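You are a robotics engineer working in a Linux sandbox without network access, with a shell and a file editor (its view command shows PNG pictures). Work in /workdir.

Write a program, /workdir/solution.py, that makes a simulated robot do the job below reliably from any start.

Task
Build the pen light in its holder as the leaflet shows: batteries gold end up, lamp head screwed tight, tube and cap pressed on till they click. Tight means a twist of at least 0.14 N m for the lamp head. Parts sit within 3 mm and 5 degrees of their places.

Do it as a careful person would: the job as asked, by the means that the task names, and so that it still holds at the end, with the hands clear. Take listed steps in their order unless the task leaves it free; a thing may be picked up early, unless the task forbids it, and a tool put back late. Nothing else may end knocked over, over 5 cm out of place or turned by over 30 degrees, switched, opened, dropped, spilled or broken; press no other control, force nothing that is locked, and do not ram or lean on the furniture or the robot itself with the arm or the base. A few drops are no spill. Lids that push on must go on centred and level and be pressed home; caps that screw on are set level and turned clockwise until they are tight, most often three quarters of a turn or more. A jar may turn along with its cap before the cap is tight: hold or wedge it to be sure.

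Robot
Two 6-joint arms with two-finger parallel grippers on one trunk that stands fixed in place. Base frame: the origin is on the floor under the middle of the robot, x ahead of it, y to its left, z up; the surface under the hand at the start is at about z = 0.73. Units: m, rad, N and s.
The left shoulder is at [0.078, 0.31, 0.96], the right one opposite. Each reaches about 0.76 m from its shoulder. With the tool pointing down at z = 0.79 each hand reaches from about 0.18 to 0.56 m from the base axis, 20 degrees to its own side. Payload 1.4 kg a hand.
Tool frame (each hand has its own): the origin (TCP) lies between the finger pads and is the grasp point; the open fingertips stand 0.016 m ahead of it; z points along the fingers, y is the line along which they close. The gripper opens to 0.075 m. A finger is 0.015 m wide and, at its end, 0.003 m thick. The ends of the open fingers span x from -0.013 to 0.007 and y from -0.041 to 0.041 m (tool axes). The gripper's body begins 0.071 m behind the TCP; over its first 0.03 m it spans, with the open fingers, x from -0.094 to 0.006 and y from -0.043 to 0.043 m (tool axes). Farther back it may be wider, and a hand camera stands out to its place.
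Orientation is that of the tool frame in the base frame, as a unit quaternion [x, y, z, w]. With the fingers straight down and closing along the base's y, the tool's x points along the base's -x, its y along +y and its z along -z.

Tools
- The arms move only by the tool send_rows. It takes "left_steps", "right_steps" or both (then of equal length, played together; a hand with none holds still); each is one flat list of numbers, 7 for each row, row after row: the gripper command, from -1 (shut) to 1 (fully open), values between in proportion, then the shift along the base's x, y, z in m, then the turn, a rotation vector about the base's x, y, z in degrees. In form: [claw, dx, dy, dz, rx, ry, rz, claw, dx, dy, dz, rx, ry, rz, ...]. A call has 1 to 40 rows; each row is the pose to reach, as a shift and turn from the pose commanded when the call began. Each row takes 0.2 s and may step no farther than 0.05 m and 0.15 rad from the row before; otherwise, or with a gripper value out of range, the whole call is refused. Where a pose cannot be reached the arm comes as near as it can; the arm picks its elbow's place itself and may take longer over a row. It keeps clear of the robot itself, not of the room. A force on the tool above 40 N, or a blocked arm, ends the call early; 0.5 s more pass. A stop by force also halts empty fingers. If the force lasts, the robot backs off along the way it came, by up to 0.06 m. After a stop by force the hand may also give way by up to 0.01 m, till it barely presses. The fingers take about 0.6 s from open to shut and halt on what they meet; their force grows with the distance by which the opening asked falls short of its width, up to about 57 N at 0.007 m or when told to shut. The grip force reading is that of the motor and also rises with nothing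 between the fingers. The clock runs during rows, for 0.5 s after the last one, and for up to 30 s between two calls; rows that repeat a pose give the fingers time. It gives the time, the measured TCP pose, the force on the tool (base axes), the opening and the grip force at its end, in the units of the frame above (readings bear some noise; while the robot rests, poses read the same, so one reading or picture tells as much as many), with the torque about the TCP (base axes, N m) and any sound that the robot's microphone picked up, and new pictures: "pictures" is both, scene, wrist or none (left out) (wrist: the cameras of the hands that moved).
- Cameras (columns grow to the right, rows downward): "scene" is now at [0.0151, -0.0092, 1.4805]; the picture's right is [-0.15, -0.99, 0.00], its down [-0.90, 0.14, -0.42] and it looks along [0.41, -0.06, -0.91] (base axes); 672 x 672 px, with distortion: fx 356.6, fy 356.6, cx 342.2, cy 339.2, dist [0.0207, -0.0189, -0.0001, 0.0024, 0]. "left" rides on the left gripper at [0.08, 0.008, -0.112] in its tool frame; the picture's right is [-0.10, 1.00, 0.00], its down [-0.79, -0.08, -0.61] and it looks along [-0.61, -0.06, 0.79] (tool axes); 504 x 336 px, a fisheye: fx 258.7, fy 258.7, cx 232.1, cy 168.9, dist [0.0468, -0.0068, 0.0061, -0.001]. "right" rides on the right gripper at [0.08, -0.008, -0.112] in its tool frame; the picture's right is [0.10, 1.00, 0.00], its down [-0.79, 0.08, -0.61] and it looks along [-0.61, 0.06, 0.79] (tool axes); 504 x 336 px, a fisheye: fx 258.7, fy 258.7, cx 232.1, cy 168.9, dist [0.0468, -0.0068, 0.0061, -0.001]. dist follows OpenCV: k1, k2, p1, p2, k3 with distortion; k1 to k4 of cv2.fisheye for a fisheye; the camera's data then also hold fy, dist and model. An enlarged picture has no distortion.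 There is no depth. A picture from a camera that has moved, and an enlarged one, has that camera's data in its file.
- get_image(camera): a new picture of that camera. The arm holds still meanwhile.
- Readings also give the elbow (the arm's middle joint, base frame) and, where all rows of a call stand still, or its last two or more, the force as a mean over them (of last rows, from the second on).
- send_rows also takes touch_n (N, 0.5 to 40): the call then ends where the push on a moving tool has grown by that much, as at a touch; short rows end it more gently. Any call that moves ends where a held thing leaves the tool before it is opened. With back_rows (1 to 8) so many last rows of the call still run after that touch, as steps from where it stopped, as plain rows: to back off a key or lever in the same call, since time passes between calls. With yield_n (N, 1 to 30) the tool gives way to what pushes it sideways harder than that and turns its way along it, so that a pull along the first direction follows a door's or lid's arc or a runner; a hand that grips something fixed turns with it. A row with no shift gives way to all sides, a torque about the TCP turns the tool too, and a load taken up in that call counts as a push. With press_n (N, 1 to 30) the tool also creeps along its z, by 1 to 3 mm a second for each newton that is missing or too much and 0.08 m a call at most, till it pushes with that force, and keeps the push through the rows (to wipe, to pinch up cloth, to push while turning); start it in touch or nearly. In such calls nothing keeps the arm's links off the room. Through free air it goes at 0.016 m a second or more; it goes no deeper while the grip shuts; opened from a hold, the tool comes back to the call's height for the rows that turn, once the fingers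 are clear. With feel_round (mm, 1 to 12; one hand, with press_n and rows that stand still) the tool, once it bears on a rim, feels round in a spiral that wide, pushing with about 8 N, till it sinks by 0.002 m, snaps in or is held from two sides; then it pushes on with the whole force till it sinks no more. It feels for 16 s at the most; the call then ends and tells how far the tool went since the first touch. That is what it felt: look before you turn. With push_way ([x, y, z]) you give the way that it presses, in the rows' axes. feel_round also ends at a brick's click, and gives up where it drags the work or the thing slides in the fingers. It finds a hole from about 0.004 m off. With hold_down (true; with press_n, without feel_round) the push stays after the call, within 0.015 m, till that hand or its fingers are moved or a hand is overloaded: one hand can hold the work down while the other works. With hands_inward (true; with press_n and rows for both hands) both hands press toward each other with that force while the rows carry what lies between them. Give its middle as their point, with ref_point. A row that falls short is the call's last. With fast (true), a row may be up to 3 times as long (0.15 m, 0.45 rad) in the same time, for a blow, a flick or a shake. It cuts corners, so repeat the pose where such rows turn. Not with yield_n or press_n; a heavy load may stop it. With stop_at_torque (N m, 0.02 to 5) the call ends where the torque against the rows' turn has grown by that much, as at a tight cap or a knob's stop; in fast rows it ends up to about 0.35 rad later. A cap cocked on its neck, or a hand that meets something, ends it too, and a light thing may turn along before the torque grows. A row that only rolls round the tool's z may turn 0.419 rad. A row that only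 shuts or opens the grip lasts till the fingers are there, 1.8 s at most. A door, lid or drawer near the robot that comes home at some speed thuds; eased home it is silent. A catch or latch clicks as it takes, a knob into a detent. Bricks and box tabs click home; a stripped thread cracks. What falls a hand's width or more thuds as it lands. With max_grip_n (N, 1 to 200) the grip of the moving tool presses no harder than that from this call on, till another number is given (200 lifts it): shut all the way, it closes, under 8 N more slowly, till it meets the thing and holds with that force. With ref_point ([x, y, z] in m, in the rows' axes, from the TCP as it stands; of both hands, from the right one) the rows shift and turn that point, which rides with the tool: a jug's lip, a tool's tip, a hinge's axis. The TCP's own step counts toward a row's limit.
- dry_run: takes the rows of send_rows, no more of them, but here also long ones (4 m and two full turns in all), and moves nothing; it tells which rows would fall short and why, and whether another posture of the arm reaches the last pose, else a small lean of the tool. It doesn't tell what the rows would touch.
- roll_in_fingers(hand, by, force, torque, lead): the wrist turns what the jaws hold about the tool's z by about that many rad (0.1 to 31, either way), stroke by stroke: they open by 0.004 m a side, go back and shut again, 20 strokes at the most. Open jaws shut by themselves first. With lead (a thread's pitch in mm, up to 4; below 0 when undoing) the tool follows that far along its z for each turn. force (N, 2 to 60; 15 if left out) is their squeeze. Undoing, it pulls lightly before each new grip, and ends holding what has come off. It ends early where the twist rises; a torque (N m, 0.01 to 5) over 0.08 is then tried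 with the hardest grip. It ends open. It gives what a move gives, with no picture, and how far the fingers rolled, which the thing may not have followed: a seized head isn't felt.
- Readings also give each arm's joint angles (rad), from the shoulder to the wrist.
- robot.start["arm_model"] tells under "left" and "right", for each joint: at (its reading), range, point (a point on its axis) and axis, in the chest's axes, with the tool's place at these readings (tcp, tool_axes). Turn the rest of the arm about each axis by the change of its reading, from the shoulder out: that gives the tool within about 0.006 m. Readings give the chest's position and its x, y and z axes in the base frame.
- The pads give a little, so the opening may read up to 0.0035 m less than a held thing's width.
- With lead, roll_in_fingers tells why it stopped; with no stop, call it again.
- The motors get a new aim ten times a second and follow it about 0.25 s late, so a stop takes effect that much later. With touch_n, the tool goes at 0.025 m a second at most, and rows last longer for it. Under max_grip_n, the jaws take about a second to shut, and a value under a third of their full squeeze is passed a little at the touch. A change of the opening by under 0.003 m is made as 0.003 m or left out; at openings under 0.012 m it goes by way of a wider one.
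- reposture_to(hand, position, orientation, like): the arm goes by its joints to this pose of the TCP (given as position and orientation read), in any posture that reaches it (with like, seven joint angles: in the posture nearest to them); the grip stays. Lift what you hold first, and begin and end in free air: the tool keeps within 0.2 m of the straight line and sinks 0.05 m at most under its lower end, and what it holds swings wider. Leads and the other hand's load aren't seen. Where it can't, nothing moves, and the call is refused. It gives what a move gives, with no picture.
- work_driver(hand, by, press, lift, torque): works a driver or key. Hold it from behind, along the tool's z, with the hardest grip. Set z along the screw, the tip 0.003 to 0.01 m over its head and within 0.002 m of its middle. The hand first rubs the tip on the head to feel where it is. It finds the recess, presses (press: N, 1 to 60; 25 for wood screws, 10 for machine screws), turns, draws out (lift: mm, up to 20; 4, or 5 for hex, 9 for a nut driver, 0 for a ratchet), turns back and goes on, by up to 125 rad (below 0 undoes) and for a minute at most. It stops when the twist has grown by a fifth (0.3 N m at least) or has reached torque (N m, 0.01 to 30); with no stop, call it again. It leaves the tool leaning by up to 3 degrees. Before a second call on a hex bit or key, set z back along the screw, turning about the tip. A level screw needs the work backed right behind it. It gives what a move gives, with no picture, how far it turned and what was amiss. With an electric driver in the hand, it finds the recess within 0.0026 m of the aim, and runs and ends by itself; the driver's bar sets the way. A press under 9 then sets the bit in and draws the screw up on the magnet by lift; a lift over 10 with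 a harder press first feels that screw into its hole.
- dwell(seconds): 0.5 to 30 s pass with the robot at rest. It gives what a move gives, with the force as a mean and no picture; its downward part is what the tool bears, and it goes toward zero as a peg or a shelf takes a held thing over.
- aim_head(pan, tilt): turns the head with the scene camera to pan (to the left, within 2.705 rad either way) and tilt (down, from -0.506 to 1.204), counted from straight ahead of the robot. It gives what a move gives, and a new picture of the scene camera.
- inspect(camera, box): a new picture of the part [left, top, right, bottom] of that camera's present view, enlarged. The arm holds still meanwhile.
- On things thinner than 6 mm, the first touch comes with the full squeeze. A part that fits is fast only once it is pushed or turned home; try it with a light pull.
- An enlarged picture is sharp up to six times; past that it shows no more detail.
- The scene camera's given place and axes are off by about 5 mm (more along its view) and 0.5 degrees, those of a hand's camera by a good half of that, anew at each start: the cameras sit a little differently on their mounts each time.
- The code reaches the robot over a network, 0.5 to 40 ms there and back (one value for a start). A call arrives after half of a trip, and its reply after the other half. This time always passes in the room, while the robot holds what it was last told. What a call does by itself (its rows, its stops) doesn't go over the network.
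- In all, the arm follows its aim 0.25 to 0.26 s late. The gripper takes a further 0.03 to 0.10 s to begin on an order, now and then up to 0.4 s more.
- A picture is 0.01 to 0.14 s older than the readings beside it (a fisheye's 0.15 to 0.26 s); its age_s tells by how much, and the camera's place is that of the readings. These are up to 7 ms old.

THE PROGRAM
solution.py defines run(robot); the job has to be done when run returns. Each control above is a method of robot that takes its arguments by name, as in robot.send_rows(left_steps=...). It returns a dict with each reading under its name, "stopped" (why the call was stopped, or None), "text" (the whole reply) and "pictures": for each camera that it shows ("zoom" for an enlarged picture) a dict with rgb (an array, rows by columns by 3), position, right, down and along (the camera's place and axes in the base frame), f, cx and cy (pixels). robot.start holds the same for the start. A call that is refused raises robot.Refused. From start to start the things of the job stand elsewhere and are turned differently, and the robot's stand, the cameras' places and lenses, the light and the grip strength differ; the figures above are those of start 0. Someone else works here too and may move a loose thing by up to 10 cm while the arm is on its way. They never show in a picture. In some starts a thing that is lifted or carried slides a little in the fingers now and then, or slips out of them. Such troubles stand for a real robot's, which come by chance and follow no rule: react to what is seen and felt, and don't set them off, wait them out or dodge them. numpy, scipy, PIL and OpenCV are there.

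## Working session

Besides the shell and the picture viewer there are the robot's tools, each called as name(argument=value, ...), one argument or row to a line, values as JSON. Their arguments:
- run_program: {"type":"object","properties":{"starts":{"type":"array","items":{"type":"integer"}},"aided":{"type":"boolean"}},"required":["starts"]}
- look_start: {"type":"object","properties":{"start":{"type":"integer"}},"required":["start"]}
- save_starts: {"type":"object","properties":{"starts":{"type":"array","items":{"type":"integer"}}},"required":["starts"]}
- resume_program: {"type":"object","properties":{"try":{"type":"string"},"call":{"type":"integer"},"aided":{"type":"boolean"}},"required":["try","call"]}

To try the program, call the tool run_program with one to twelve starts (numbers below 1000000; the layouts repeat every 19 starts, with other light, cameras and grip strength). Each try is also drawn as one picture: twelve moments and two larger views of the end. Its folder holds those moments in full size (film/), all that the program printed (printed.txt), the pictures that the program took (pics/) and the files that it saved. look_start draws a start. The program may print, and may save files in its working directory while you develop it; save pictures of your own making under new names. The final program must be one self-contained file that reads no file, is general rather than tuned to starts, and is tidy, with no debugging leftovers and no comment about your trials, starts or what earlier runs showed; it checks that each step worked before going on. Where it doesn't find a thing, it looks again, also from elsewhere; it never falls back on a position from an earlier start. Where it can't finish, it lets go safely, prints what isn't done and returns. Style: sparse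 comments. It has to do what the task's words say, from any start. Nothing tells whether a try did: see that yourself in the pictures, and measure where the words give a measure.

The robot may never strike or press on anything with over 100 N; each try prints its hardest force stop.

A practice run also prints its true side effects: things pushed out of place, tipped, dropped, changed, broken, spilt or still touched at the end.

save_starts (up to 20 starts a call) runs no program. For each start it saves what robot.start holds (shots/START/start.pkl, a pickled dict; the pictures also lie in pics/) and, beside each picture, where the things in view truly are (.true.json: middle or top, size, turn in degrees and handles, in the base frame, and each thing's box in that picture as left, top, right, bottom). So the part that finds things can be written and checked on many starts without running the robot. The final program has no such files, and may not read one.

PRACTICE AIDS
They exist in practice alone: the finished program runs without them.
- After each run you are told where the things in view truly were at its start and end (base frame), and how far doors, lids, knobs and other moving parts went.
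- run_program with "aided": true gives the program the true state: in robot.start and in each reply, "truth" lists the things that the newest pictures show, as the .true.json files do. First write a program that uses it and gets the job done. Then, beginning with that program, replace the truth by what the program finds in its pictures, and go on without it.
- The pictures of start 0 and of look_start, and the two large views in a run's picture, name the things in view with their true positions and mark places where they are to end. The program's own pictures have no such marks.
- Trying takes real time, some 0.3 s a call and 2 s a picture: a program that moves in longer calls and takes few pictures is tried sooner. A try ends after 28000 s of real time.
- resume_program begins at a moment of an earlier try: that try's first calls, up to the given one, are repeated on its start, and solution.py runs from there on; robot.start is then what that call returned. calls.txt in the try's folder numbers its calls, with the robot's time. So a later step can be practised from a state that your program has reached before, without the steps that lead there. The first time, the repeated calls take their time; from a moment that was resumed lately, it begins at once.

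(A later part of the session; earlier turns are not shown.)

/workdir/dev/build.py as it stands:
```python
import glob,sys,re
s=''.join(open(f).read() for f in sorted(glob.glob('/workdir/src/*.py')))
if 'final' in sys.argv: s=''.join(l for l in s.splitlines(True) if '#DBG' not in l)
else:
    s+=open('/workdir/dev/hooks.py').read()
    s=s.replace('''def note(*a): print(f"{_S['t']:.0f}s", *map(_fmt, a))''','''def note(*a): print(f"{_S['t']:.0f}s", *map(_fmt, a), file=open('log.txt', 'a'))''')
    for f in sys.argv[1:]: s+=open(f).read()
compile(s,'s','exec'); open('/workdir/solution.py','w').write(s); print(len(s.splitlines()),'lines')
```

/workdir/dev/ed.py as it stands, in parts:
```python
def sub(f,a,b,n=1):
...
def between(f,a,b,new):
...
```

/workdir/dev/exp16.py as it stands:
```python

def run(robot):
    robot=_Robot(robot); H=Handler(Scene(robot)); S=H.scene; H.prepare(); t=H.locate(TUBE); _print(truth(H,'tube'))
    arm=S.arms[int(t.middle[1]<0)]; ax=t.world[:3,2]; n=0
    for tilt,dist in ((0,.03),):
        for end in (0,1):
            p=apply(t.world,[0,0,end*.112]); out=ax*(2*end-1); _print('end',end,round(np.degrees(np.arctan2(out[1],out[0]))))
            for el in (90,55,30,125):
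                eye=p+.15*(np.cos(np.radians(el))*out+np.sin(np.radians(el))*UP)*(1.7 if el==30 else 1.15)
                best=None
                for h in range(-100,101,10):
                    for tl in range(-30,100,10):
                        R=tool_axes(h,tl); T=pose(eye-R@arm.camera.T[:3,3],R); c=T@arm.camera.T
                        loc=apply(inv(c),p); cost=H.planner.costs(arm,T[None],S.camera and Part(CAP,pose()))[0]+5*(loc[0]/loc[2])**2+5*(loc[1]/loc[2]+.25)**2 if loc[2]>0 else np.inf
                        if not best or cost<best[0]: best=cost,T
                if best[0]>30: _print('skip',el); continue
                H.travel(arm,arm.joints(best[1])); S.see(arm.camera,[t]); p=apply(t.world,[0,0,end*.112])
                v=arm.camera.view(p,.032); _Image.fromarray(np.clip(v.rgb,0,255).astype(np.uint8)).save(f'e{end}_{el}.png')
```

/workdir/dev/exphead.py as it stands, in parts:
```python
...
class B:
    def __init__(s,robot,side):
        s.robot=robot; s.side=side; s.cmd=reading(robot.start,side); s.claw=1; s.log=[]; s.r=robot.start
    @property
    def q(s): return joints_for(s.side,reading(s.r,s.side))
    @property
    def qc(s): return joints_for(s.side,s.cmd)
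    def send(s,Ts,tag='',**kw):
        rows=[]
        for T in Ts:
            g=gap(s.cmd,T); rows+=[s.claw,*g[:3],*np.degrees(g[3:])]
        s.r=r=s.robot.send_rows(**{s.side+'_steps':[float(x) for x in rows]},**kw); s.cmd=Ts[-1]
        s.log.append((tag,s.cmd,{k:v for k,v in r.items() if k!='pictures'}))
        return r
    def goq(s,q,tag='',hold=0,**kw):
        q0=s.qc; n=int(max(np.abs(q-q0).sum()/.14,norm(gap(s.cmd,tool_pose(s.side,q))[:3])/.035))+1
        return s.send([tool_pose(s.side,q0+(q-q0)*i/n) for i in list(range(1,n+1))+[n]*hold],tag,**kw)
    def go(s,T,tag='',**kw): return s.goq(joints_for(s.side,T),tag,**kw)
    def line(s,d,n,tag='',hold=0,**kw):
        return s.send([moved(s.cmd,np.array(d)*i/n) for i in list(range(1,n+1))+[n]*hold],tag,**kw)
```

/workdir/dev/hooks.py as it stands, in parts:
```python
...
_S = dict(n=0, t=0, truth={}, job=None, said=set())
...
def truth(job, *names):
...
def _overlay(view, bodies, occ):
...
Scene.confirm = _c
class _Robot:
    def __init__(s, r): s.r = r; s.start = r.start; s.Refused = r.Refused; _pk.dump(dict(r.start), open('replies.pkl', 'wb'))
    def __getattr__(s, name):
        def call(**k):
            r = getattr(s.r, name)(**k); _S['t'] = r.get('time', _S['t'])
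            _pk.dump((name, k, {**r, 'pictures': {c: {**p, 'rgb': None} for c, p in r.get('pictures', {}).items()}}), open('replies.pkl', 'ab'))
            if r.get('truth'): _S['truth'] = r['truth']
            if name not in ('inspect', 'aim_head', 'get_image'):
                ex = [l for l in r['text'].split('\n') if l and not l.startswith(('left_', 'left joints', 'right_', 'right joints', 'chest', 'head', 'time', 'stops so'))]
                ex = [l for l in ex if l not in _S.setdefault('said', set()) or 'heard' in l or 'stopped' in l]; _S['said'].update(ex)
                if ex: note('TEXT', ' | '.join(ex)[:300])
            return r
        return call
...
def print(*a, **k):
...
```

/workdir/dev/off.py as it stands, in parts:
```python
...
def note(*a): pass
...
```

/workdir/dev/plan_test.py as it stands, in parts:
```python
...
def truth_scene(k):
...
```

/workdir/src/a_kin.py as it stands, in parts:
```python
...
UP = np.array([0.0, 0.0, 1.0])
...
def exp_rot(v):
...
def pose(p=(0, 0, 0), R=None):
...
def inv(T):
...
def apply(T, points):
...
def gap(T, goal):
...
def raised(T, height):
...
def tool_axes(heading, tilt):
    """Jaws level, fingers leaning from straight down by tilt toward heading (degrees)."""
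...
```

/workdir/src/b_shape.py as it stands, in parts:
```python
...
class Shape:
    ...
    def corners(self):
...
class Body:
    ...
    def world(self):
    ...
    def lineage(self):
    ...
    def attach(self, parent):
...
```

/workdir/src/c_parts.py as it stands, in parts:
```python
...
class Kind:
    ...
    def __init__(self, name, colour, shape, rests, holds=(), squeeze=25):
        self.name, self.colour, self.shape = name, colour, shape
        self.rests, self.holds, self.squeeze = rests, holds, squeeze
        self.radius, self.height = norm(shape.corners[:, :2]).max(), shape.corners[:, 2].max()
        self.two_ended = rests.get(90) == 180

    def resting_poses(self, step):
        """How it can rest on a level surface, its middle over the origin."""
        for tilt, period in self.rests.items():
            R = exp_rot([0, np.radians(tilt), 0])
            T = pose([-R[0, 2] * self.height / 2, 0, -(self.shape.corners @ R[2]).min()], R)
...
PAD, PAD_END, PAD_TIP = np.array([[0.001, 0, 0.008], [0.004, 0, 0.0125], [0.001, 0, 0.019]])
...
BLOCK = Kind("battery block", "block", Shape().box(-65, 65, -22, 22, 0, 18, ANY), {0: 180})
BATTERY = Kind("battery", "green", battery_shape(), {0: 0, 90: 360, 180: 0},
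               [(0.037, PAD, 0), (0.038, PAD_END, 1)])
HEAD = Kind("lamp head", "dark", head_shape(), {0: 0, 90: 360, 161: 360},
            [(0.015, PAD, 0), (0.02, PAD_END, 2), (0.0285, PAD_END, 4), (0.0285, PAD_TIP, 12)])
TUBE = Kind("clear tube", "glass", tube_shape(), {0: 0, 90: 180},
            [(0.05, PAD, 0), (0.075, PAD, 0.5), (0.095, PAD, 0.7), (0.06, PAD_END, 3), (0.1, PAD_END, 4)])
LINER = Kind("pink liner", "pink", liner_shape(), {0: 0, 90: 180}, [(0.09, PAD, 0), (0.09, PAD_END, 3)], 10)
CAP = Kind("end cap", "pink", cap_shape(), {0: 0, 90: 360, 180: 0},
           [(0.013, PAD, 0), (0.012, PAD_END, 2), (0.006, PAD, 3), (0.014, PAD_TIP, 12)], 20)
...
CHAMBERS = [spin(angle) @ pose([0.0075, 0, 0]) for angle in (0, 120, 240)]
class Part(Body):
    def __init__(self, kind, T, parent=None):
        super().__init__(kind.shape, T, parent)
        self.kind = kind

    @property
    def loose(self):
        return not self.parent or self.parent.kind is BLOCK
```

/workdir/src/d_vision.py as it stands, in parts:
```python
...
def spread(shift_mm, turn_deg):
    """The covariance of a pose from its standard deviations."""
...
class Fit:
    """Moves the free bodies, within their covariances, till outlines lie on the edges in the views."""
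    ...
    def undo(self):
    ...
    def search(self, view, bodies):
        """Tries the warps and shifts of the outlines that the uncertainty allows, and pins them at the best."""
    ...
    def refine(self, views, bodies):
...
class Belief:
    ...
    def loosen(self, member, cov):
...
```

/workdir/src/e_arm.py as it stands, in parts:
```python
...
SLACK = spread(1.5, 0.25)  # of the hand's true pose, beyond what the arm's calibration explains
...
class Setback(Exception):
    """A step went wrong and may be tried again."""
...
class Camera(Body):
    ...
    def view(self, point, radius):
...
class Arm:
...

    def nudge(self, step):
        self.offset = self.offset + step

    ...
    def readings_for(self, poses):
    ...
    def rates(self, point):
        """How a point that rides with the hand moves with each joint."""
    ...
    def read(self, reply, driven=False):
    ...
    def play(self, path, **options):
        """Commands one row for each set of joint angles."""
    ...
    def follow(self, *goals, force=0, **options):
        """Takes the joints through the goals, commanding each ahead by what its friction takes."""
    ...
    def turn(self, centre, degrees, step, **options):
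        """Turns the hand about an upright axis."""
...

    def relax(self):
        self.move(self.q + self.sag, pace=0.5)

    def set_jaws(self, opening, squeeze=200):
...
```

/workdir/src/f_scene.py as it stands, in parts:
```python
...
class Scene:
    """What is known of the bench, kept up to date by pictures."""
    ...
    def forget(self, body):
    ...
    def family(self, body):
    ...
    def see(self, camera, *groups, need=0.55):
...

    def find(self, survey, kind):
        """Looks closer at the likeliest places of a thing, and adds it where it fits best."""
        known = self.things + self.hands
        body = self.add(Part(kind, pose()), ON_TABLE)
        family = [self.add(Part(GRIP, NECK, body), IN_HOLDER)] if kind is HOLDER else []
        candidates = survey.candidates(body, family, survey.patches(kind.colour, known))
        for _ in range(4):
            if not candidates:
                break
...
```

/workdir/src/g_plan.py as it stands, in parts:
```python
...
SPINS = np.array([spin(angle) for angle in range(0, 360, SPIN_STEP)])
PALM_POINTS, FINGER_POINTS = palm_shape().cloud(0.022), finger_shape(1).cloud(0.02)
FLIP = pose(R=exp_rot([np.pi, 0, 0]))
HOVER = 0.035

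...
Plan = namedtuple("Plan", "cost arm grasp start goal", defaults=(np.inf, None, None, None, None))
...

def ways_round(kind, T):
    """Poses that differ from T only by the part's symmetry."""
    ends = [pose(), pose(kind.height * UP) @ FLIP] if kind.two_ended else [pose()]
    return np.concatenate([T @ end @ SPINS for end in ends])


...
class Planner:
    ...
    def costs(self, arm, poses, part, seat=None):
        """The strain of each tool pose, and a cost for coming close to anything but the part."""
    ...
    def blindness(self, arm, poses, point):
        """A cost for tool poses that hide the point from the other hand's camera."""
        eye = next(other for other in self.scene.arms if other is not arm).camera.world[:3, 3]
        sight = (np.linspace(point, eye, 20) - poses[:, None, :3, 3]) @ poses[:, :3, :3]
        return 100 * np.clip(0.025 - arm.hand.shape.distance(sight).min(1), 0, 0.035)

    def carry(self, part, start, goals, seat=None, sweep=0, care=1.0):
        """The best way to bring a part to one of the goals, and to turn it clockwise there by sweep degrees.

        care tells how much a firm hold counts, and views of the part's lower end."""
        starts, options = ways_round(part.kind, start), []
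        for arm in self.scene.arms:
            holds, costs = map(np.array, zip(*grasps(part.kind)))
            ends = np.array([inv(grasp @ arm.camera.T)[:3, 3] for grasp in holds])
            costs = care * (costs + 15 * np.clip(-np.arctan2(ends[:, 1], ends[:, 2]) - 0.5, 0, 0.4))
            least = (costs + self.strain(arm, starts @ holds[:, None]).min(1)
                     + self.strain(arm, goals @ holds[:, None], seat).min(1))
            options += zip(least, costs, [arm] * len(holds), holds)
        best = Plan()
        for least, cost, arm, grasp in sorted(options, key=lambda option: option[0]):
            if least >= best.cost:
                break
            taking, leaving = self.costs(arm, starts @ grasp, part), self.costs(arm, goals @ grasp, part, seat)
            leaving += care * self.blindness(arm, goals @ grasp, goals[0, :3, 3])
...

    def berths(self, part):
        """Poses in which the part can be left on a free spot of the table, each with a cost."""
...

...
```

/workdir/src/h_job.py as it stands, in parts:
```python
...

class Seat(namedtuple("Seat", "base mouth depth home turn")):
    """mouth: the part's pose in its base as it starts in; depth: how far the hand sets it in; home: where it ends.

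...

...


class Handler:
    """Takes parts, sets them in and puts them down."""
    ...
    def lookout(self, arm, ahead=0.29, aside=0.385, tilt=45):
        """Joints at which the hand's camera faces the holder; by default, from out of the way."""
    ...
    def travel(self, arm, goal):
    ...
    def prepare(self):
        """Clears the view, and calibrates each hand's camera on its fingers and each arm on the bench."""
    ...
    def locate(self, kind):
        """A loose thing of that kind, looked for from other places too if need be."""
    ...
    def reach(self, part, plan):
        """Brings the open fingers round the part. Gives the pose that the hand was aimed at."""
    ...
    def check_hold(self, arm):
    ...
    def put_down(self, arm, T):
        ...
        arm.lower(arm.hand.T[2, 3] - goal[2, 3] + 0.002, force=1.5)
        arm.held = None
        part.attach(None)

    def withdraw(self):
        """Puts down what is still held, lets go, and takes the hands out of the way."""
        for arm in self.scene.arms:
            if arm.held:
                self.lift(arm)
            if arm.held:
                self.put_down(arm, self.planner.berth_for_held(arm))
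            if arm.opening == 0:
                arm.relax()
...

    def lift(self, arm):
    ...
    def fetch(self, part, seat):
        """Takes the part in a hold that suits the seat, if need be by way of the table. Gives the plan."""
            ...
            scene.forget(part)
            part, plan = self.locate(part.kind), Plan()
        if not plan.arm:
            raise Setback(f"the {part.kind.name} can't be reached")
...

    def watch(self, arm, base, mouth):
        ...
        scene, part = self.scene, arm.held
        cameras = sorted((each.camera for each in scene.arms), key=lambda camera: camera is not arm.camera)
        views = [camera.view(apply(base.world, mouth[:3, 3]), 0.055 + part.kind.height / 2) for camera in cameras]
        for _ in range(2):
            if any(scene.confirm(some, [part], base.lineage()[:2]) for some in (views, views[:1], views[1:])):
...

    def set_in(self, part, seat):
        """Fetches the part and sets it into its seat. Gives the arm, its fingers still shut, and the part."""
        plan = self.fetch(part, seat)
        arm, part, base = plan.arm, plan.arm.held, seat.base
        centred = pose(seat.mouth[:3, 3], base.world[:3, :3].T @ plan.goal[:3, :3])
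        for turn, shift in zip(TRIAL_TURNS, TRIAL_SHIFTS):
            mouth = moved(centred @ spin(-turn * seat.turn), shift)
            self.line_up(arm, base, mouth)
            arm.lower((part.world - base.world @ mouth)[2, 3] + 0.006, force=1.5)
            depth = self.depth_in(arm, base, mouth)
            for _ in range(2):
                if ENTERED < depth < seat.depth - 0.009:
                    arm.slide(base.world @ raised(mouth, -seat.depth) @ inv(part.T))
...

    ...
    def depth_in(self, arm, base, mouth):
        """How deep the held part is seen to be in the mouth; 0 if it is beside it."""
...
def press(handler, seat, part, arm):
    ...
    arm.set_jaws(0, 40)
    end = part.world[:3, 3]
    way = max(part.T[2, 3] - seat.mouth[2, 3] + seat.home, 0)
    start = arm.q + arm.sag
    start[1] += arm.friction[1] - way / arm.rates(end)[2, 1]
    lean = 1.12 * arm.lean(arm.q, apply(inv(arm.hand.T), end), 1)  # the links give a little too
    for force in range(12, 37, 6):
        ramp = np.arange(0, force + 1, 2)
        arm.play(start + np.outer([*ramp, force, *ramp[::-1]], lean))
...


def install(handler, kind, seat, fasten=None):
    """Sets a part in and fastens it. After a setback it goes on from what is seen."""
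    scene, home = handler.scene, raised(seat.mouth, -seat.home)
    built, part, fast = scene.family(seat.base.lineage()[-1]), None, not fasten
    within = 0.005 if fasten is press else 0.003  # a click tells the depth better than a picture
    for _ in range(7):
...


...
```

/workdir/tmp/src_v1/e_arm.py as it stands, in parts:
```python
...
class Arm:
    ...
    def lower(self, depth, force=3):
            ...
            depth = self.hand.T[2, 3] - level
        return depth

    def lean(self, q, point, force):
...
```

View /workdir/tmp/a.png

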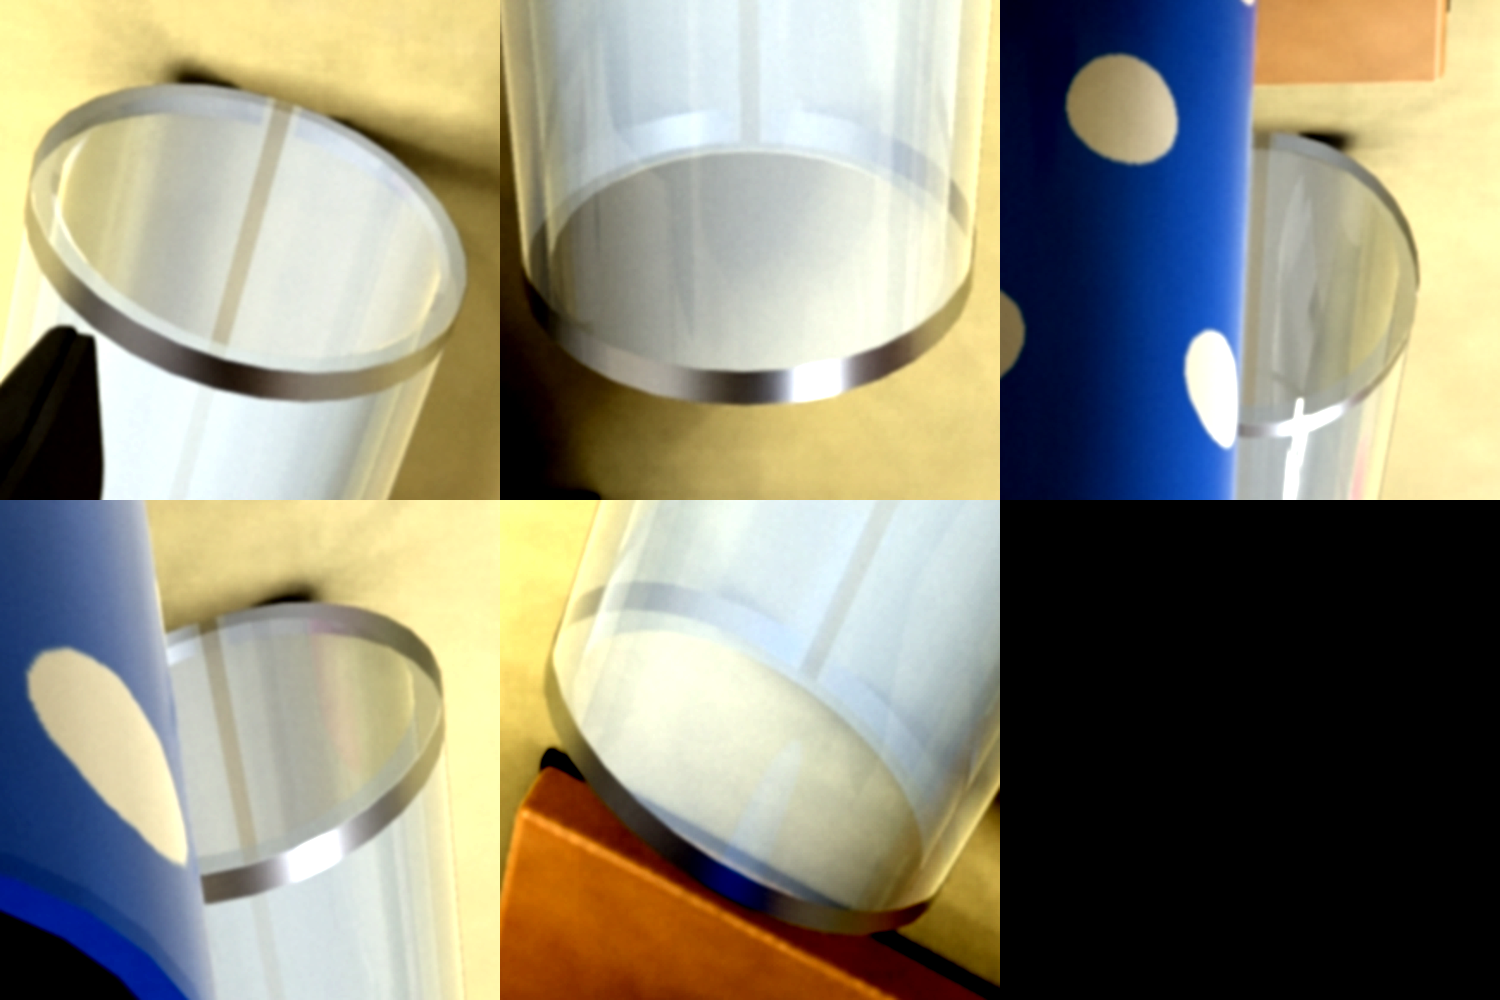

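```bash
cd /workdir; cat dev/plan_test.py; cat dev/state.py; cat dev/s dev/t dev/g; cat dev/mock.py | head -70; grep -h "pressed\|heard" runs/02[6-9]*/log.txt runs/049*/log.txt | cut -c1-70 | grep -A1 snap | grep pressed | awk '{print $3}' | sort | uniq -c
```

```text
exec(open('/workdir/dev/off.py').read().split("if __name__")[0])
def truth_scene(k):
    S=Scene(Off(0)); S.distances=np.ones((2,2,2)); tr={}
    for n in (k,k+19,k+38):
        for f in glob.glob(f'shots/{n}/pics/*.true.json'):
            j=json.load(open(f))
            for x in (j if isinstance(j,list) else j['things']): tr.setdefault(x['name'],x)
    for x in (LAY[str(k)] if isinstance(LAY,dict) else LAY[k]): tr.setdefault(x['name'],x)
    at=lambda nm: pose([*tr[nm]['centre'][:2],TABLE])
    H=S.add(Part(HOLDER,pose([0.045,.23,0])@at('blue liner')),spread(1,1)); G=S.add(Part(GRIP,NECK,H),spread(1,1))
    S.add(Part(LINER,at('blue liner')),spread(1,1))
    P={K.name:S.add(Part(K,at(K.name)@(spin(tr[K.name]['yaw']+90)@list(K.resting_poses(30))[1] if K is TUBE else pose())),spread(1,1)) for K in (HEAD,TUBE,LINER,CAP)}
    B=[]
    if 'battery block' in tr:
        b=S.add(Part(BLOCK,at('battery block')@spin(tr['battery block']['yaw'])),spread(1,1)); B=[S.add(Part(BATTERY,T,b),spread(1,1)) for T in SLOTS]
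    for a,m in zip(S.arms,(1,-1)):
        a.hand.T=pose([.29,m*.385,.99],tool_axes(-m*52,45)); a.q=joints_for(a.side,a.hand.T)
    return S,G,B,P
sh=lambda r: f"{r.arm.side[0]} {r.cost:4.1f} t{np.degrees(np.arctan2(r.grasp[0,2],-r.grasp[2,2])):4.0f} h{apply(r.grasp,PAD)[2]*1e3:3.0f}" if r.arm else '-'*17
if __name__=='__main__':
  for k in map(int,sys.argv[1:]):
    S,G,B,P=truth_scene(k); pl=Planner(S); o=[]; t=time.time()
    for p,z,d in [(b,0,.019) for b in B[:1]]+[(P['lamp head'],0,.006),(P['clear tube'],.02,.007),(P['pink liner'],.124,.07),(P['end cap'],.124,.011)]:
        if p.kind is HEAD: [S.forget(b) for b in B]
        goals=raised(G.world,z-d)@SPINS
        seat=Seat(G,pose(z*UP),d,0,22*(z>.1)); r=pl.carry(p,p.world,goals,seat,seat.turn); o.append(sh(r))
        if r.cost>4: r=pl.detour(p,goals,seat); o[-1]+=' => '+sh(r)+(f' up{r.goal[2,2]:.0f}' if r.arm else '')
        p.T,p.parent=raised(G.world,z-d-(.027 if p.kind in(LINER,BATTERY) else 0)),None
    print(f'{k:2}',' | '.join(o),round(time.time()-t,1))
# state.py RUN KIND : replays a run up to the install of KIND and writes tmp/state_RUN_KIND.py
exec(open('/workdir/dev/replay.py').read())
import io,base64,zlib
G,R=load(sys.argv[1]); inst=G['install']; kinds=sys.argv[2:]
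def hook(handler,kind,seat,fasten=None):
    if kind is G[kinds[0]]:
        names={id(v):k for k,v in G.items() if isinstance(v,(type,G['Kind'])) and k[0].isupper() and k not in('Rotation','ConvexHull')}
        class P(pickle.Pickler):
            def persistent_id(s,o):
                if isinstance(o,G['_Robot']): return 'robot'
                if isinstance(o,np.ndarray) and o.dtype==np.uint8: return 'None'
                return names.get(id(o))
        i=max(j for j in range(R.i) if R.L[j][0]!="inspect")+1
        b=io.BytesIO(); d=handler.scene.distances; handler.scene.distances=None; P(b).dump((handler.scene,seat.base)); handler.scene.distances=d
        open(f'/workdir/tmp/state_{sys.argv[1]}_{kinds[0]}.py','w').write(f'\n_STATES[{R.L[i-1][2]["time"]:.0f}]={base64.b64encode(zlib.compress(b.getvalue()))!r}\n')
        print(sys.argv[1],kinds.pop(0),'call',i,'time',R.L[i-1][2]['time'])
        if not kinds: raise Done()
    return inst(handler,kind,seat,fasten)
G['install']=hook; G['Scene'].confirm=G['_confirm']; go(G,R)
#!/usr/bin/env python3
# s [RUN] : compact story of each start of the newest (or given) run
import glob,sys,re
ds=sorted(glob.glob('/workdir/runs/*_start*')); r=sys.argv[1] if len(sys.argv)>1 else ds[-1].split('/')[-1][:3]
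for d in [d for d in ds if f'/{r}' in d]:
    o=[]; m=0; tw=0; pf=None
    for l in open(d+'/log.txt'):
        w=l.split()
        if len(w)<2: continue
        k=w[1]
        if k=='miss': m+=1; continue
        if k[0]=='v' and k[1:].isdigit():
            if 'REJ' in l: o.append('!'+k+w[2])
            continue
        if k=='PLAN': o.append('\n  '+w[0]+' '+re.sub(r' \[.*?\]| -$','',' '.join(w[2:])).replace('left','L').replace('right','R').replace('battery','bat').replace('lamp ','').replace('clear ','').replace('pink ','').replace('end ','')+':')
        elif k=='width': o.append(f'm{m} w{w[2][:-2]}'); m=0
        elif k=='depth': o.append((f'm{m} ' if m else '')+'d'+w[2].replace('mm','')); m=0
        elif k=='twist':
            tw+=1
            if w[2]!='20': o.append(f'tw{tw}:{last}>{w[3]}' if l20 else w[3]); m=0
            last=w[3]; l20=w[2]=='20'; o+=['f'+last]*(tw==3)
        elif k=='pressed': pf=w[2]
        elif k=='gold': o.append('g'+'/'.join(re.findall(r'\d\.\d+',l)).replace('0.','.').replace('1.0','1').replace('.0/','0/'))
        elif k=='seated':
            if pf: o.append('F'+pf); pf=None
            if w[2]!='True' or not o[-1].startswith('g'): o.append(('ok' if w[2]=='True' else 'NOT')+' '.join(w[3:6]))
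        elif k=='PRINT': o.append('<'+' '.join(w[2:]).replace('Looking again: ','')[:90]+'>')
        elif k=='TEXT' and not re.search('snap|torque|left the tool|Torques|grip is|max_grip',l): o.append('{'+' '.join(w[2:])[:70]+'}')
        elif k=='cpu': o.append(w[0])
    print(d.split('/')[-1],*o)
#!/bin/bash
# t START t0 t1 : compact log
d=$(ls -d /workdir/runs/*_start$1 | tail -1)
awk -v a=$2 -v b=$3 '{t=$1+0} t>=a && t<=b' $d/log.txt | grep -v "stops so far: [0-9]*$" | cut -c1-110 | sed 's/  */ /g; s/above//; s/ lean//; s/mm//g; s/miss //' | paste -sd'|' | sed -E 's/\|([0-9]+s) v/\n\1 v/g; s/\|[0-9]+s/ |/g; s/  +/ /g'
#!/bin/bash
# g START PATTERN : grep newest log compactly
d=$(ls -d /workdir/runs/*_start$1 | tail -1)
grep -E "${2:-pen |depth|PRINT|PLAN|pressed|REJ}" $d/log.txt | cut -c1-130 | sed 's/  */ /g; s/mm//g; s/ -\?0\.0\]/]/'
# runs the built solution.py on a kinematic stand-in, to catch plain errors
import os,sys
exec(open('/workdir/dev/off.py').read().split("if __name__")[0])
class Mock(Off):
    class Refused(Exception): pass
    def __init__(s,n):
        Off.__init__(s,n); s.r={k:v for k,v in s.start.items() if k!='pictures'}; s.r.update(stopped=None,text=''); s.T={}
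        for side in SIDES:
            j=s.r[side+'_joint angles']; m=1 if side=='right' else -1; s.T[side]=tool_pose(side,np.array([m*j[0],j[1],j[3],j[4],m*(np.pi/2-j[5]),m*j[6]]))
    def send_rows(s,**k):
        for side in SIDES:
            if side+'_steps' not in k: continue
            rows=np.reshape(k[side+'_steps'],(-1,7)); T0=P=s.T[side]; assert 0<len(rows)<=40
            for r in rows:
                T=moved(T0,np.r_[r[1:4],np.radians(r[4:])]); g=gap(P,T); P=T; assert norm(g[:3])<=.05 and norm(g[3:])<=.15 and abs(r[0])<=1,g
            s.T[side]=T; q=joints_for(side,T); m=1 if side=='right' else -1
            s.r[side+'_joint angles']=[m*q[0],q[1],0,q[2],q[3],np.pi/2-m*q[4],m*q[5]]; s.r[side+'_width']=max((r[0]+1)/2*.075,G['_S'].get('w',0)); s.r['time']+=.5+.2*len(rows); s.r[side+'_position']=T[:3,3]
        return dict(s.r)
    def inspect(s,camera,box): return {**Off.inspect(s,camera,box),**s.r}
    def dwell(s,seconds): return dict(s.r)
    def reposture_to(s,**k): return dict(s.r)
os.chdir('/workdir'); m=Mock(int(sys.argv[1]) if len(sys.argv)>1 else 0); G={}
exec(compile(open('solution.py').read(),'/workdir/solution.py','exec'),G)
os.makedirs('tmp/mock',exist_ok=True); os.chdir('tmp/mock'); os.system('rm -f *')
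G['FRICTION']*=0.02
c=G['Scene'].confirm; G['Scene'].confirm=lambda self,view,*g,**k: c(self,view,*g,**k) if view[0].camera.name=='scene' and m.r['time']<15 else True
if os.path.exists('/workdir/dev/mock_extra.py'): exec(open('/workdir/dev/mock_extra.py').read())
G['run'](m); os.system('tail -n 2 log.txt')
      4 12
      2 15
      3 18
```

```bash
cd /workdir; cat > dev/an17.py <<'E'
__name__='x'
exec(open('/workdir/dev/plan_test.py').read())
for k in range(19):
    S,G,B,P=truth_scene(k); pl=Planner(S); [S.forget(b) for b in B]
    P['lamp head'].T=raised(G.world,-.012); t=P['clear tube']; t.T=raised(G.world,.013)
    o=f'{k:2} {G.world[0,3]:.2f} {G.world[1,3]:5.2f}'
    for arm in S.arms:
        o+=' |'
        for tilt in (60,70,80,88):
            R=tool_axes(0,tilt); g=pose(.05*UP-R@PAD,R); poses=t.world@SPINS@g
            c=pl.costs(arm,poses,t); i=c.argmin(); q=arm.readings_for(poses[i])
            o+=f' {c[i]:4.1f}/{np.degrees(q[4]):3.0f}' if np.isfinite(c[i]) else '    -    '
    print(o)
E
python3 dev/build.py; python3 dev/an17.py
```

```text
1729 lines
 0 0.54 -0.15 |  0.0/  2  0.0/  2  0.0/  2  0.0/  2 |  0.0/  1  0.0/  1  0.0/  1  0.6/ 60
 1 0.54  0.00 |  0.0/  3  0.0/  3  0.0/  3  0.2/ 45 |  0.0/ -3  0.0/ -3  0.0/ -3  0.2/-45
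 2 0.54  0.00 |  0.0/  3  0.0/  3  0.0/  3  0.2/ 45 |  0.0/ -3  0.0/ -3  0.0/ -3  0.2/-45
 3 0.59  0.00 |  0.0/ -0  0.0/ -0  0.0/ -0  0.0/ -0 |  0.0/  0  0.0/  0  0.0/  8  0.0/  9
 4 0.54 -0.05 |  0.0/  0  0.0/  0  0.0/  1  0.1/-25 |  0.0/  3  0.0/  3  0.0/-14  0.3/-55
 5 0.59 -0.05 |  0.0/ -3  0.0/ -3  0.0/ -3  0.0/ -3 |  0.0/ -2  0.0/ -2  0.0/ -2  0.1/ 31
 6 0.54 -0.10 |  0.0/ -2  0.0/ -2  0.0/ -3  0.0/ -3 |  0.0/  1  0.0/  2  0.0/  2  0.4/ 60
 7 0.54 -0.10 |  0.0/ -2  0.0/ -2  0.0/ -3  0.0/ -3 |  0.0/  1  0.0/  2  0.0/  2  0.4/ 60
 8 0.54 -0.05 |  0.0/  0  0.0/  0  0.0/  1  0.1/-25 |  0.0/  3  0.0/  3  0.0/  3  0.3/-55
 9 0.54  0.05 |  0.0/ -3  0.0/ -3  0.0/ -3  0.3/ 55 |  0.0/ -0  0.0/ -0  0.0/ -1  0.1/ 25
10 0.54 -0.15 |  0.0/  2  0.0/  2  0.0/  2  0.0/ -6 |  0.0/  1  0.0/  1  0.0/  1  0.6/ 60
11 0.54 -0.15 |  0.0/  2  0.0/  2  0.0/  2  0.0/  2 |  0.0/  1  0.0/  1  0.0/  1  0.6/ 60
12 0.54 -0.05 |  0.0/  0  0.0/  0  0.0/  1  0.1/-25 |  0.0/  3  0.0/  3  0.0/  3  0.3/-55
13 0.54 -0.15 |  0.0/  2  0.0/  2  0.0/  2  0.0/  2 |  0.0/  1  0.0/  1  0.0/  1  0.6/-59
14 0.54 -0.05 |  0.0/  0  0.0/  0  0.0/  1  0.1/-25 |  0.0/  3  0.0/  3  0.0/  3  0.3/-55
15 0.64  0.00 |  0.0/ -3  0.0/ -3  0.0/ -3  0.0/ -3 |  0.0/  3  0.0/  3  0.0/  3  0.0/  3
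16 0.54 -0.05 |  0.0/  0  0.0/  0  0.0/  1  0.1/-25 |  0.0/  3  0.0/  3  0.0/  3  0.3/-55
17 0.54  0.00 |  0.0/  3  0.0/  3  0.0/  3  0.2/ 45 |  0.0/ -3  0.0/ -3  0.0/ -3  0.2/-45
18 0.54  0.00 |  0.0/  3  0.0/  3  0.0/  3  0.2/ 45 |  0.0/ -3  0.0/ -3  0.0/ -3  0.2/-45
```

```bash
cd /workdir; cp -r src tmp/src_v2; cat dev/ed.py; cat dev/replay.py; cat dev/mock_extra.py; cat > /tmp/e.py <<'E'
exec(open('dev/ed.py').read())
sub('c','''        self.two_ended = rests.get(90) == 180

    def resting_poses(self, step):
        """How it can rest on a level surface, its middle over the origin."""
        for tilt, period in self.rests.items():
''','''
    def resting_poses(self, step, reversible=True):
        """How it can rest on a level surface, its middle over the origin."""
        for tilt, period in self.rests.items():
            period = period if reversible else period and 360
''')
sub('c','''        self.kind = kind

    @property
    def loose(self):
        return not self.parent or self.parent.kind is BLOCK
''','''        self.kind, self.reversible = kind, kind.rests.get(90) == 180

    @property
    def loose(self):
        return not self.parent or self.parent.kind is BLOCK

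    def choose_top(self, way):
        """Of two ends that look alike, the one that lies that way is the top from now on."""
        if self.world[:3, 2] @ way < 0:
            self.T = self.T @ self.kind.end_for_end
        self.reversible = False
''')
sub('c','''shape.corners[:, 2].max()
''','''shape.corners[:, 2].max()
        self.end_for_end = pose(self.height * UP, exp_rot([np.pi, 0, 0]))
''')
sub('g','FLIP = pose(R=exp_rot([np.pi, 0, 0]))\n','')
sub('g','''def ways_round(kind, T):''','''def ways_round(part, T):''')
sub('g','''[pose(), pose(kind.height * UP) @ FLIP] if kind.two_ended else [pose()]''','''[pose(), part.kind.end_for_end] if part.reversible else [pose()]''')
sub('g','ways_round(part.kind, ','ways_round(part, ',3)
sub('g','resting_poses(30)','resting_poses(30, part.reversible)')
sub('g','''next(other for other in self.scene.arms if other is not arm).camera''','arm.other.camera')
sub('e','''    def nudge(self, step):''','''    @property
    def other(self):
        return next(arm for arm in self.arms if arm is not self)

    def nudge(self, step):''')
sub('e','''    def relax(self):''','''    def push(self, point, way, forces):
        """Lowers a point of the tool that far and bears down on it with each force in turn. True at a click."""
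        start = self.q + self.sag
        start[1] += self.friction[1] - way / self.rates(point)[2, 1]
        lean = 1.12 * self.lean(self.q, apply(inv(self.hand.T), point), 1)  # the links give a little too
        for force in forces:
            ramp = np.arange(0, force + 1, 2)
            self.play(start + np.outer([*ramp, force, *ramp[::-1]], lean))
            note("pressed", force, apply(self.hand.T, PAD) - point)  #DBG
            if self.snapped:
                return True
        return False

    def relax(self):''')
sub('g','''    def berths(self, part):''','''    def steadying(self, part, plan):
        """How the other hand can hold a standing part, its camera facing the top, while the plan ends there."""
        helper, hand, R = plan.arm.other, plan.arm.hand, tool_axes(0, 82)
        grasp, starts = pose(0.05 * UP - R @ PAD, R), part.world @ SPINS
        here, hand.T = hand.T, plan.goal @ plan.grasp
        costs = self.costs(helper, starts @ grasp, part)
        hand.T = here
        if np.isinf(costs.min()):
            raise Setback(f"there is no room to hold the {part.kind.name}")
        note("PLAN steady", helper.side, float(costs.min()))  #DBG
        return Plan(costs.min(), helper, grasp, starts[costs.argmin()])

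    def berths(self, part):''')
sub('h','''            part, plan = self.locate(part.kind), Plan()
''','''            laid, part, plan = part, self.locate(part.kind), Plan()
            if part.reversible and not laid.reversible:
                part.choose_top(laid.world[:3, 2])
''')
sub('h','''        cameras = sorted((each.camera for each in scene.arms), key=lambda camera: camera is not arm.camera)
        views = [camera.view(apply(base.world, mouth[:3, 3]), 0.055 + part.kind.height / 2) for camera in cameras]
''','''        views = [each.camera.view(apply(base.world, mouth[:3, 3]), 0.055 + part.kind.height / 2)
                 for each in (arm, arm.other)]
''')
sub('h','''        plan = self.fetch(part, seat)
        arm, part, base = plan.arm, plan.arm.held, seat.base
''','''        plan = self.fetch(part, seat)
        self.insert(plan, seat)
        part, plan.arm.held = plan.arm.held, None
        part.attach(seat.base)
        return plan.arm, part

    def insert(self, plan, seat):
        """Lowers the held part into its seat. Gives how deep it has gone."""
        arm, part, base = plan.arm, plan.arm.held, seat.base
''')
sub('h','''                arm.held = None
                part.attach(base)
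                return arm, part
''','''                return depth
''')
sub('h','''        for arm in self.scene.arms:
            if arm.held:
                self.lift(arm)
            if arm.held:
''','''        for arm in self.scene.arms:
            if arm.held:
                self.lift(arm)
        for arm in sorted(self.scene.arms, key=lambda arm: bool(arm.held)):
            if arm.held:
''')
between('h','''    end = part.world[:3, 3]
''','''def install(''','''    way = max(part.T[2, 3] - seat.mouth[2, 3] + seat.home, 0)
    if not arm.push(part.world[:3, 3], way, range(6, 31, 2)):
        raise Setback(f"the {part.kind.name} doesn't click")


''')
sub('h','''def install(handler, kind, seat, fasten=None):''','''def install(handler, kind, seat, fasten=None, part=None):''')
sub('h','''    built, part, fast = scene.family(seat.base.lineage()[-1]), None, not fasten
''','''    built, fast = set(scene.family(seat.base.lineage()[-1])) - {part}, not fasten
''')
between('h','def run(robot):',None,'''def cap_seat(tube):
    return Seat(tube, pose(TUBE.height * UP), 0.011, 0.012, turn=22)


def try_cap(handler, tube):
    """Rests the cap on the tube, which the other hand holds, and lifts it off. Gives how far it stood proud."""
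    scene, seat = handler.scene, cap_seat(tube)
    plan = handler.fetch(handler.locate(CAP), seat)
    arm, helper = plan.arm, plan.arm.other
    handler.travel(arm, handler.lookout(arm))
    handler.reach(tube, handler.planner.steadying(tube, plan))
    helper.set_jaws(0, TUBE.squeeze)
    helper.relax()
    scene.belief.loosen(tube, spread(0.5, [2, 2, 0]))
    scene.belief.loosen(helper.hand, SLACK)
    if not scene.see(helper.camera, [tube]):
        raise Setback(f"the {TUBE.name} is not between the fingers")
    joint = apply(tube.world, seat.mouth[:3, 3] - 0.003 * UP)
    mouth = scene.gauge(helper.camera, tube, joint) @ seat.mouth
    def more(tag, part):  #DBG
        note("GAUGE", tag, gap(pose(), inv(mouth) @ scene.gauge(helper.camera, part, joint)), gap(pose(), inv(mouth) @ scene.gauge(helper.camera, tube, tube.world[:3, 3])), arm.reply[arm.side + "_ft_force"])  #DBG
    more("tube", tube)  #DBG
    depth = handler.insert(plan, seat)
    more("in", arm.held)  #DBG
    arm.push(joint, max(seat.home - depth, 0), [3])
    handler.depth_in(arm, tube, seat.mouth)
    proud = (inv(mouth) @ scene.gauge(helper.camera, arm.held, joint))[2, 3] + seat.home
    more("push", arm.held)  #DBG
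    cap, arm.held = arm.held, None; arm.relax(); more("relax", cap); cap.attach(tube); arm.set_jaws(0.05); more("open", cap)  #DBG
    arm.set_jaws(0, 20); cap.attach(arm.hand); arm.held = cap; more("shut", cap); note(truth(handler, "tube", "cap"))  #DBG
    helper.follow(helper.q, force=3)
    handler.lift(arm)
    more("off", tube)  #DBG
    handler.check_hold(arm)
    return proud


def fit_tube(handler, seat):
    """The tube's ends look alike, but only one has the catch for the cap, on which the cap stands proud."""
    tube, enough = None, 0.01
    for _ in range(5):
        tube = install(handler, TUBE, seat, part=tube)
        try:
            proud = try_cap(handler, tube)
            handler.withdraw()
        except Setback as setback:
            print(f"Looking again: {setback}.")
            continue
        note("PROUD", proud, truth(handler, "tube", "cap"))  #DBG
        if proud > enough or _ == 1:
            return install(handler, TUBE, seat, press, tube)
        enough = min(enough, proud + 0.0005)
        tube.choose_top(-UP)
    raise Setback(f"neither end of the {TUBE.name} takes the {CAP.name}")


def run(robot):
    handler = Handler(Scene(robot))
    to_do = [BATTERY] * len(CHAMBERS) + [HEAD, TUBE, LINER, CAP]

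    def done(part):
        note(truth(handler, "tube", "liner", "cap"))  #DBG
        to_do.remove(part.kind)
        return part

    try:
        grip = handler.scene.family(handler.prepare())[1]
        for chamber in CHAMBERS:
            if _S.get("skip"): break  #DBG
            done(install(handler, BATTERY, Seat(grip, chamber, 0.019, 0.04)))
        head = done(install(handler, HEAD, Seat(grip, pose(), 0.006, 0.012), screw))
        tube = done(fit_tube(handler, Seat(head, pose(0.0315 * UP), 0.007, 0.0075)))
        done(install(handler, LINER, cap_seat(tube)._replace(depth=0.07, home=0.104)))
        done(install(handler, CAP, cap_seat(tube), press))
        print("The pen light is built.")
    except Setback as setback:
        with suppress(Setback):
            handler.withdraw()
        print(f"Stopped: {setback}. Not fitted: {', '.join(kind.name for kind in to_do)}.")
''')
sub('h','"base mouth depth home turn")','"base mouth depth home turn", defaults=[0])')
E
python3 /tmp/e.py; python3 dev/build.py; timeout 500 python3 dev/mock.py 8
```

```text
def sub(f,a,b,n=1):
    f=f if '/' in f else next(iter(__import__('glob').glob(f'/workdir/src/{f}_*.py')))
    s=open(f).read(); assert a in s,(f,a); assert n==0 or s.count(a)==n,(f,a,s.count(a)); open(f,'w').write(s.replace(a,b))
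def between(f,a,b,new):
    f=f if '/' in f else next(iter(__import__('glob').glob(f'/workdir/src/{f}_*.py')))
    s=open(f).read(); i=s.index(a); j=s.index(b,i+1) if b else len(s); open(f,'w').write(s[:i]+new+s[j:])
# replay.py RUN : G = the run's program, R = a robot that repeats its replies
import os,sys
exec(open('/workdir/dev/off.py').read().split("if __name__")[0])
class Done(BaseException): pass
class Replay:
    class Refused(Exception): pass
    def __init__(s,d,stop=10**9):
        s.d=d; f=open(d+'/replies.pkl','rb'); s.start=pickle.load(f); s.L=[]; s.i=0; s.stop=stop; s.z=sorted(glob.glob(d+'/pics/*zoom.png'),key=lambda f:int(os.path.basename(f).split('_')[0])); s.k=0
        try:
            while 1: s.L.append(pickle.load(f))
        except EOFError: pass
    def __getattr__(s,name):
        def call(**k):
            if s.i>=min(len(s.L),s.stop) or s.L[s.i][0]!=name: raise Done()
            r=s.L[s.i][2]; s.i+=1
            for c,p in r['pictures'].items():
                if c=='zoom': p['rgb']=load_pic(s.z[s.k])['rgb']; s.k+=1
                else: p['rgb']=load_pic(sorted(glob.glob(s.d+f'/pics/*{c}.png'))[1])['rgb']
            return r
        return call
def load(n,own=True):
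    d=sorted(glob.glob(f'/workdir/runs/*_start{n}'))[-1] if '_' not in str(n) else f'/workdir/runs/{n}'
    G={}; f=(d if own else '/workdir')+'/solution.py'; exec(compile(open(f).read(),f,'exec'),G)
    os.makedirs('/workdir/tmp/rep',exist_ok=True); os.chdir('/workdir/tmp/rep'); os.system('rm -f /workdir/tmp/rep/*')
    return G,Replay(d)
def go(G,R):
    try: G['run'](R)
    except Done: pass
I=lambda q: ' '.join(f'{v:4.0f}' for v in np.array(q)*1e3)
_r=G['Handler'].reach
def _reach(self,part,plan): G['_S']['w']=1.9*part.kind.radius; return _r(self,part,plan)
G['Handler'].reach=_reach
_sh=G['Survey'].share; G['Survey'].share=lambda s,c,p: 1.0 if c=='gold' else _sh(s,c,p)
_sr=m.send_rows; cnt={'t':0,'n':0}
def sr(**k):
    r=_sr(**k); cnt['n']+=1
    import inspect as _i
    fs=[f.function for f in _i.stack(0)]
    if 'stop_at_torque' in k:
        cnt['t']+=1
        if cnt['t']>2: r['stopped']='torque'
    if 'press' in fs: r['text']='heard: snap'
    if 'set_in' in fs and 'travel' in fs and 'fetch' not in fs:
        cnt['s']=cnt.get('s',0)+1
        if cnt['s']==4: r['stopped']='the held thing left the tool'
        if cnt['s']==5: r['stopped']='blocked'
    return r
m.send_rows=sr
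_ins=m.inspect
G['Scene'].confirm=lambda self,view,*g,**k: c(self,view,*g,**k) if view[0].camera.name=='scene' and len(g)==1 else True
1819 lines

511s cpu 184
Looking again: the lamp head slipped out of the fingers.
Looking again: the right arm: blocked.
Traceback (most recent call last):
  File "/workdir/solution.py", line 1809, in run
    try: _run(_Robot(robot))
         ~~~~^^^^^^^^^^^^^^^
  File "/workdir/solution.py", line 1732, in run
    tube = done(fit_tube(handler, Seat(head, pose(0.0315 * UP), 0.007, 0.0075)))
                ~~~~~~~~^^^^^^^^^^^^^^^^^^^^^^^^^^^^^^^^^^^^^^^^^^^^^^^^^^^^^^^
  File "/workdir/solution.py", line 1704, in fit_tube
    proud = try_cap(handler, tube)
  File "/workdir/solution.py", line 1679, in try_cap
    mouth = scene.gauge(helper.camera, tube, joint) @ seat.mouth
            ^^^^^^^^^^^
AttributeError: 'Scene' object has no attribute 'gauge'
```

```bash
cd /workdir; cat > /tmp/e.py <<'E'
exec(open('dev/ed.py').read())
sub('f','''    def find(self, survey, kind):''','''    def gauge(self, camera, part, point):
        """The part's pose in the camera's frame, going by one close picture of the point."""
        view = camera.view(point, 0.028)
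        fit = Fit([part], spread(1.5, 1.5), self.things + self.hands)
        fit.search(view, [part])
        fit.refine([view], [part])
        T = inv(camera.world) @ part.world
        _keep(self, view, part)  #DBG
        fit.undo()
        return T

    def find(self, survey, kind):''')
sub('h','''            if _S.get("skip"): break  #DBG\n''','')
sub('dev/hooks.py','class _Robot:','''def _keep(scene, view, part):
    _S['g'] = _S.get('g', 0) + 1
    _Image.fromarray(np.ascontiguousarray(_overlay(view, [part], scene.things + scene.hands))).save(f"g{_S['g']:03}.jpg", quality=92)
    C = inv(view.camera.world)
    _pk.dump(dict(rgb=view.rgb.astype(np.float16), f=view.f, centre=view.centre, kind=part.kind.name, T=C @ part.world, hands=[C @ b.world for b in scene.hands]), open(f"g{_S['g']:03}.pkl", 'wb'))
class _Robot:''')
sub('dev/mock_extra.py',"if 'press' in fs:","if 'press' in fs and 'push' in fs:")
E
python3 /tmp/e.py; python3 dev/build.py; timeout 560 python3 dev/mock.py 8
```

```text
1834 lines
884s PRINT The pen light is built.
884s cpu 211
Looking again: the lamp head slipped out of the fingers.
Looking again: the right arm: blocked.
The pen light is built.
```

run_program(
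  starts=[8,11],
  aided=true,
)

```text
start 8: the program ran to its end; ended at 1958 s after 986 calls; force stops 0; side effects: none; picture: runs/051_start8/film.png
truly, at the start (base frame, m): slim battery middle [0.399, 0.156, 0.757], turned -52.0 degrees; slim battery middle [0.423, 0.125, 0.757], turned -52.0 degrees; slim battery middle [0.448, 0.093, 0.757], turned -52.0 degrees; pink liner middle [0.685, -0.092, 0.78], turned 57.0 degrees; lamp head middle [0.623, -0.203, 0.748], turned 30.0 degrees; clear tube middle [0.483, -0.172, 0.747], turned 175.0 degrees; end cap middle [0.413, -0.019, 0.739], turned 171.0 degrees; battery block middle [0.423, 0.125, 0.739], turned -52.0 degrees; blue liner middle [0.49, -0.28, 0.79], turned -90.0 degrees; pen light grip middle [0.535, -0.05, 0.777], turned -90.0 degrees; peg block middle [0.535, -0.28, 0.744], turned -90.0 degrees; small parcel middle [0.555, 0.42, 0.76], turned -6.0 degrees
truly, at the end (base frame, m): slim battery middle [0.542, -0.049, 0.803], turned -83.0 degrees; slim battery middle [0.529, -0.044, 0.803], turned -87.0 degrees; slim battery middle [0.531, -0.057, 0.803], turned -77.0 degrees; pink liner middle [0.534, -0.05, 0.89], turned 67.0 degrees; lamp head middle [0.535, -0.05, 0.827], turned 58.0 degrees; clear tube middle [0.535, -0.05, 0.889], turned -24.0 degrees; end cap middle [0.535, -0.05, 0.942], turned 95.0 degrees; blue liner middle [0.49, -0.28, 0.79], turned -90.0 degrees; small parcel middle [0.555, 0.42, 0.76], turned -6.0 degrees; peg block middle [0.535, -0.28, 0.744], turned -90.0 degrees; battery block middle [0.421, 0.123, 0.739], turned -51.0 degrees; small parcel middle [0.575, -0.53, 0.76], turned 7.0 degrees
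Looking again: the battery slipped out of the fingers.
Looking again: the clear tube is not where it was.
The pen light is built.

start 11: the program ran to its end; ended at 1429 s after 716 calls; force stops 0; side effects: none; picture: runs/051_start11/film.png
truly, at the start (base frame, m): slim battery middle [0.467, 0.094, 0.757], turned -84.0 degrees; slim battery middle [0.471, 0.054, 0.757], turned -84.0 degrees; slim battery middle [0.475, 0.014, 0.757], turned -84.0 degrees; pink liner middle [0.331, -0.199, 0.78], turned -33.0 degrees; lamp head middle [0.642, -0.092, 0.748], turned -157.0 degrees; clear tube middle [0.501, -0.072, 0.747], turned -72.0 degrees; end cap middle [0.432, -0.221, 0.739], turned 120.0 degrees; pen light grip middle [0.535, -0.15, 0.777], turned -90.0 degrees; small parcel middle [0.555, 0.32, 0.76], turned -6.0 degrees; blue liner middle [0.49, -0.38, 0.79], turned -90.0 degrees; battery block middle [0.471, 0.054, 0.739], turned -84.0 degrees; peg block middle [0.535, -0.38, 0.744], turned -90.0 degrees
truly, at the end (base frame, m): slim battery middle [0.543, -0.152, 0.803], turned -93.0 degrees; slim battery middle [0.531, -0.144, 0.803], turned -112.0 degrees; slim battery middle [0.532, -0.158, 0.803], turned -104.0 degrees; pink liner middle [0.331, -0.199, 0.78], turned -33.0 degrees; lamp head middle [0.535, -0.15, 0.827], turned 158.0 degrees; clear tube middle [0.535, -0.15, 0.89], turned -58.0 degrees; end cap middle [0.455, -0.366, 0.748], turned 60.0 degrees; blue liner middle [0.491, -0.38, 0.79], turned -93.0 degrees; peg block middle [0.535, -0.38, 0.744], turned -90.0 degrees; small parcel middle [0.555, 0.32, 0.76], turned -6.0 degrees; pen light grip middle [0.535, -0.15, 0.777], turned -90.0 degrees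; small parcel middle [0.575, -0.63, 0.76], turned 7.0 degrees; battery block middle [0.469, 0.055, 0.739], turned -85.0 degrees
Looking again: the fingers don't get round the battery.
Looking again: the end cap slipped out of the fingers.
Looking again: no end cap is to be seen.
Looking again: no end cap is to be seen.
Looking again: no end cap is to be seen.
Stopped: neither end of the clear tube takes the end cap. Not fitted: clear tube, pink liner, end cap.
```

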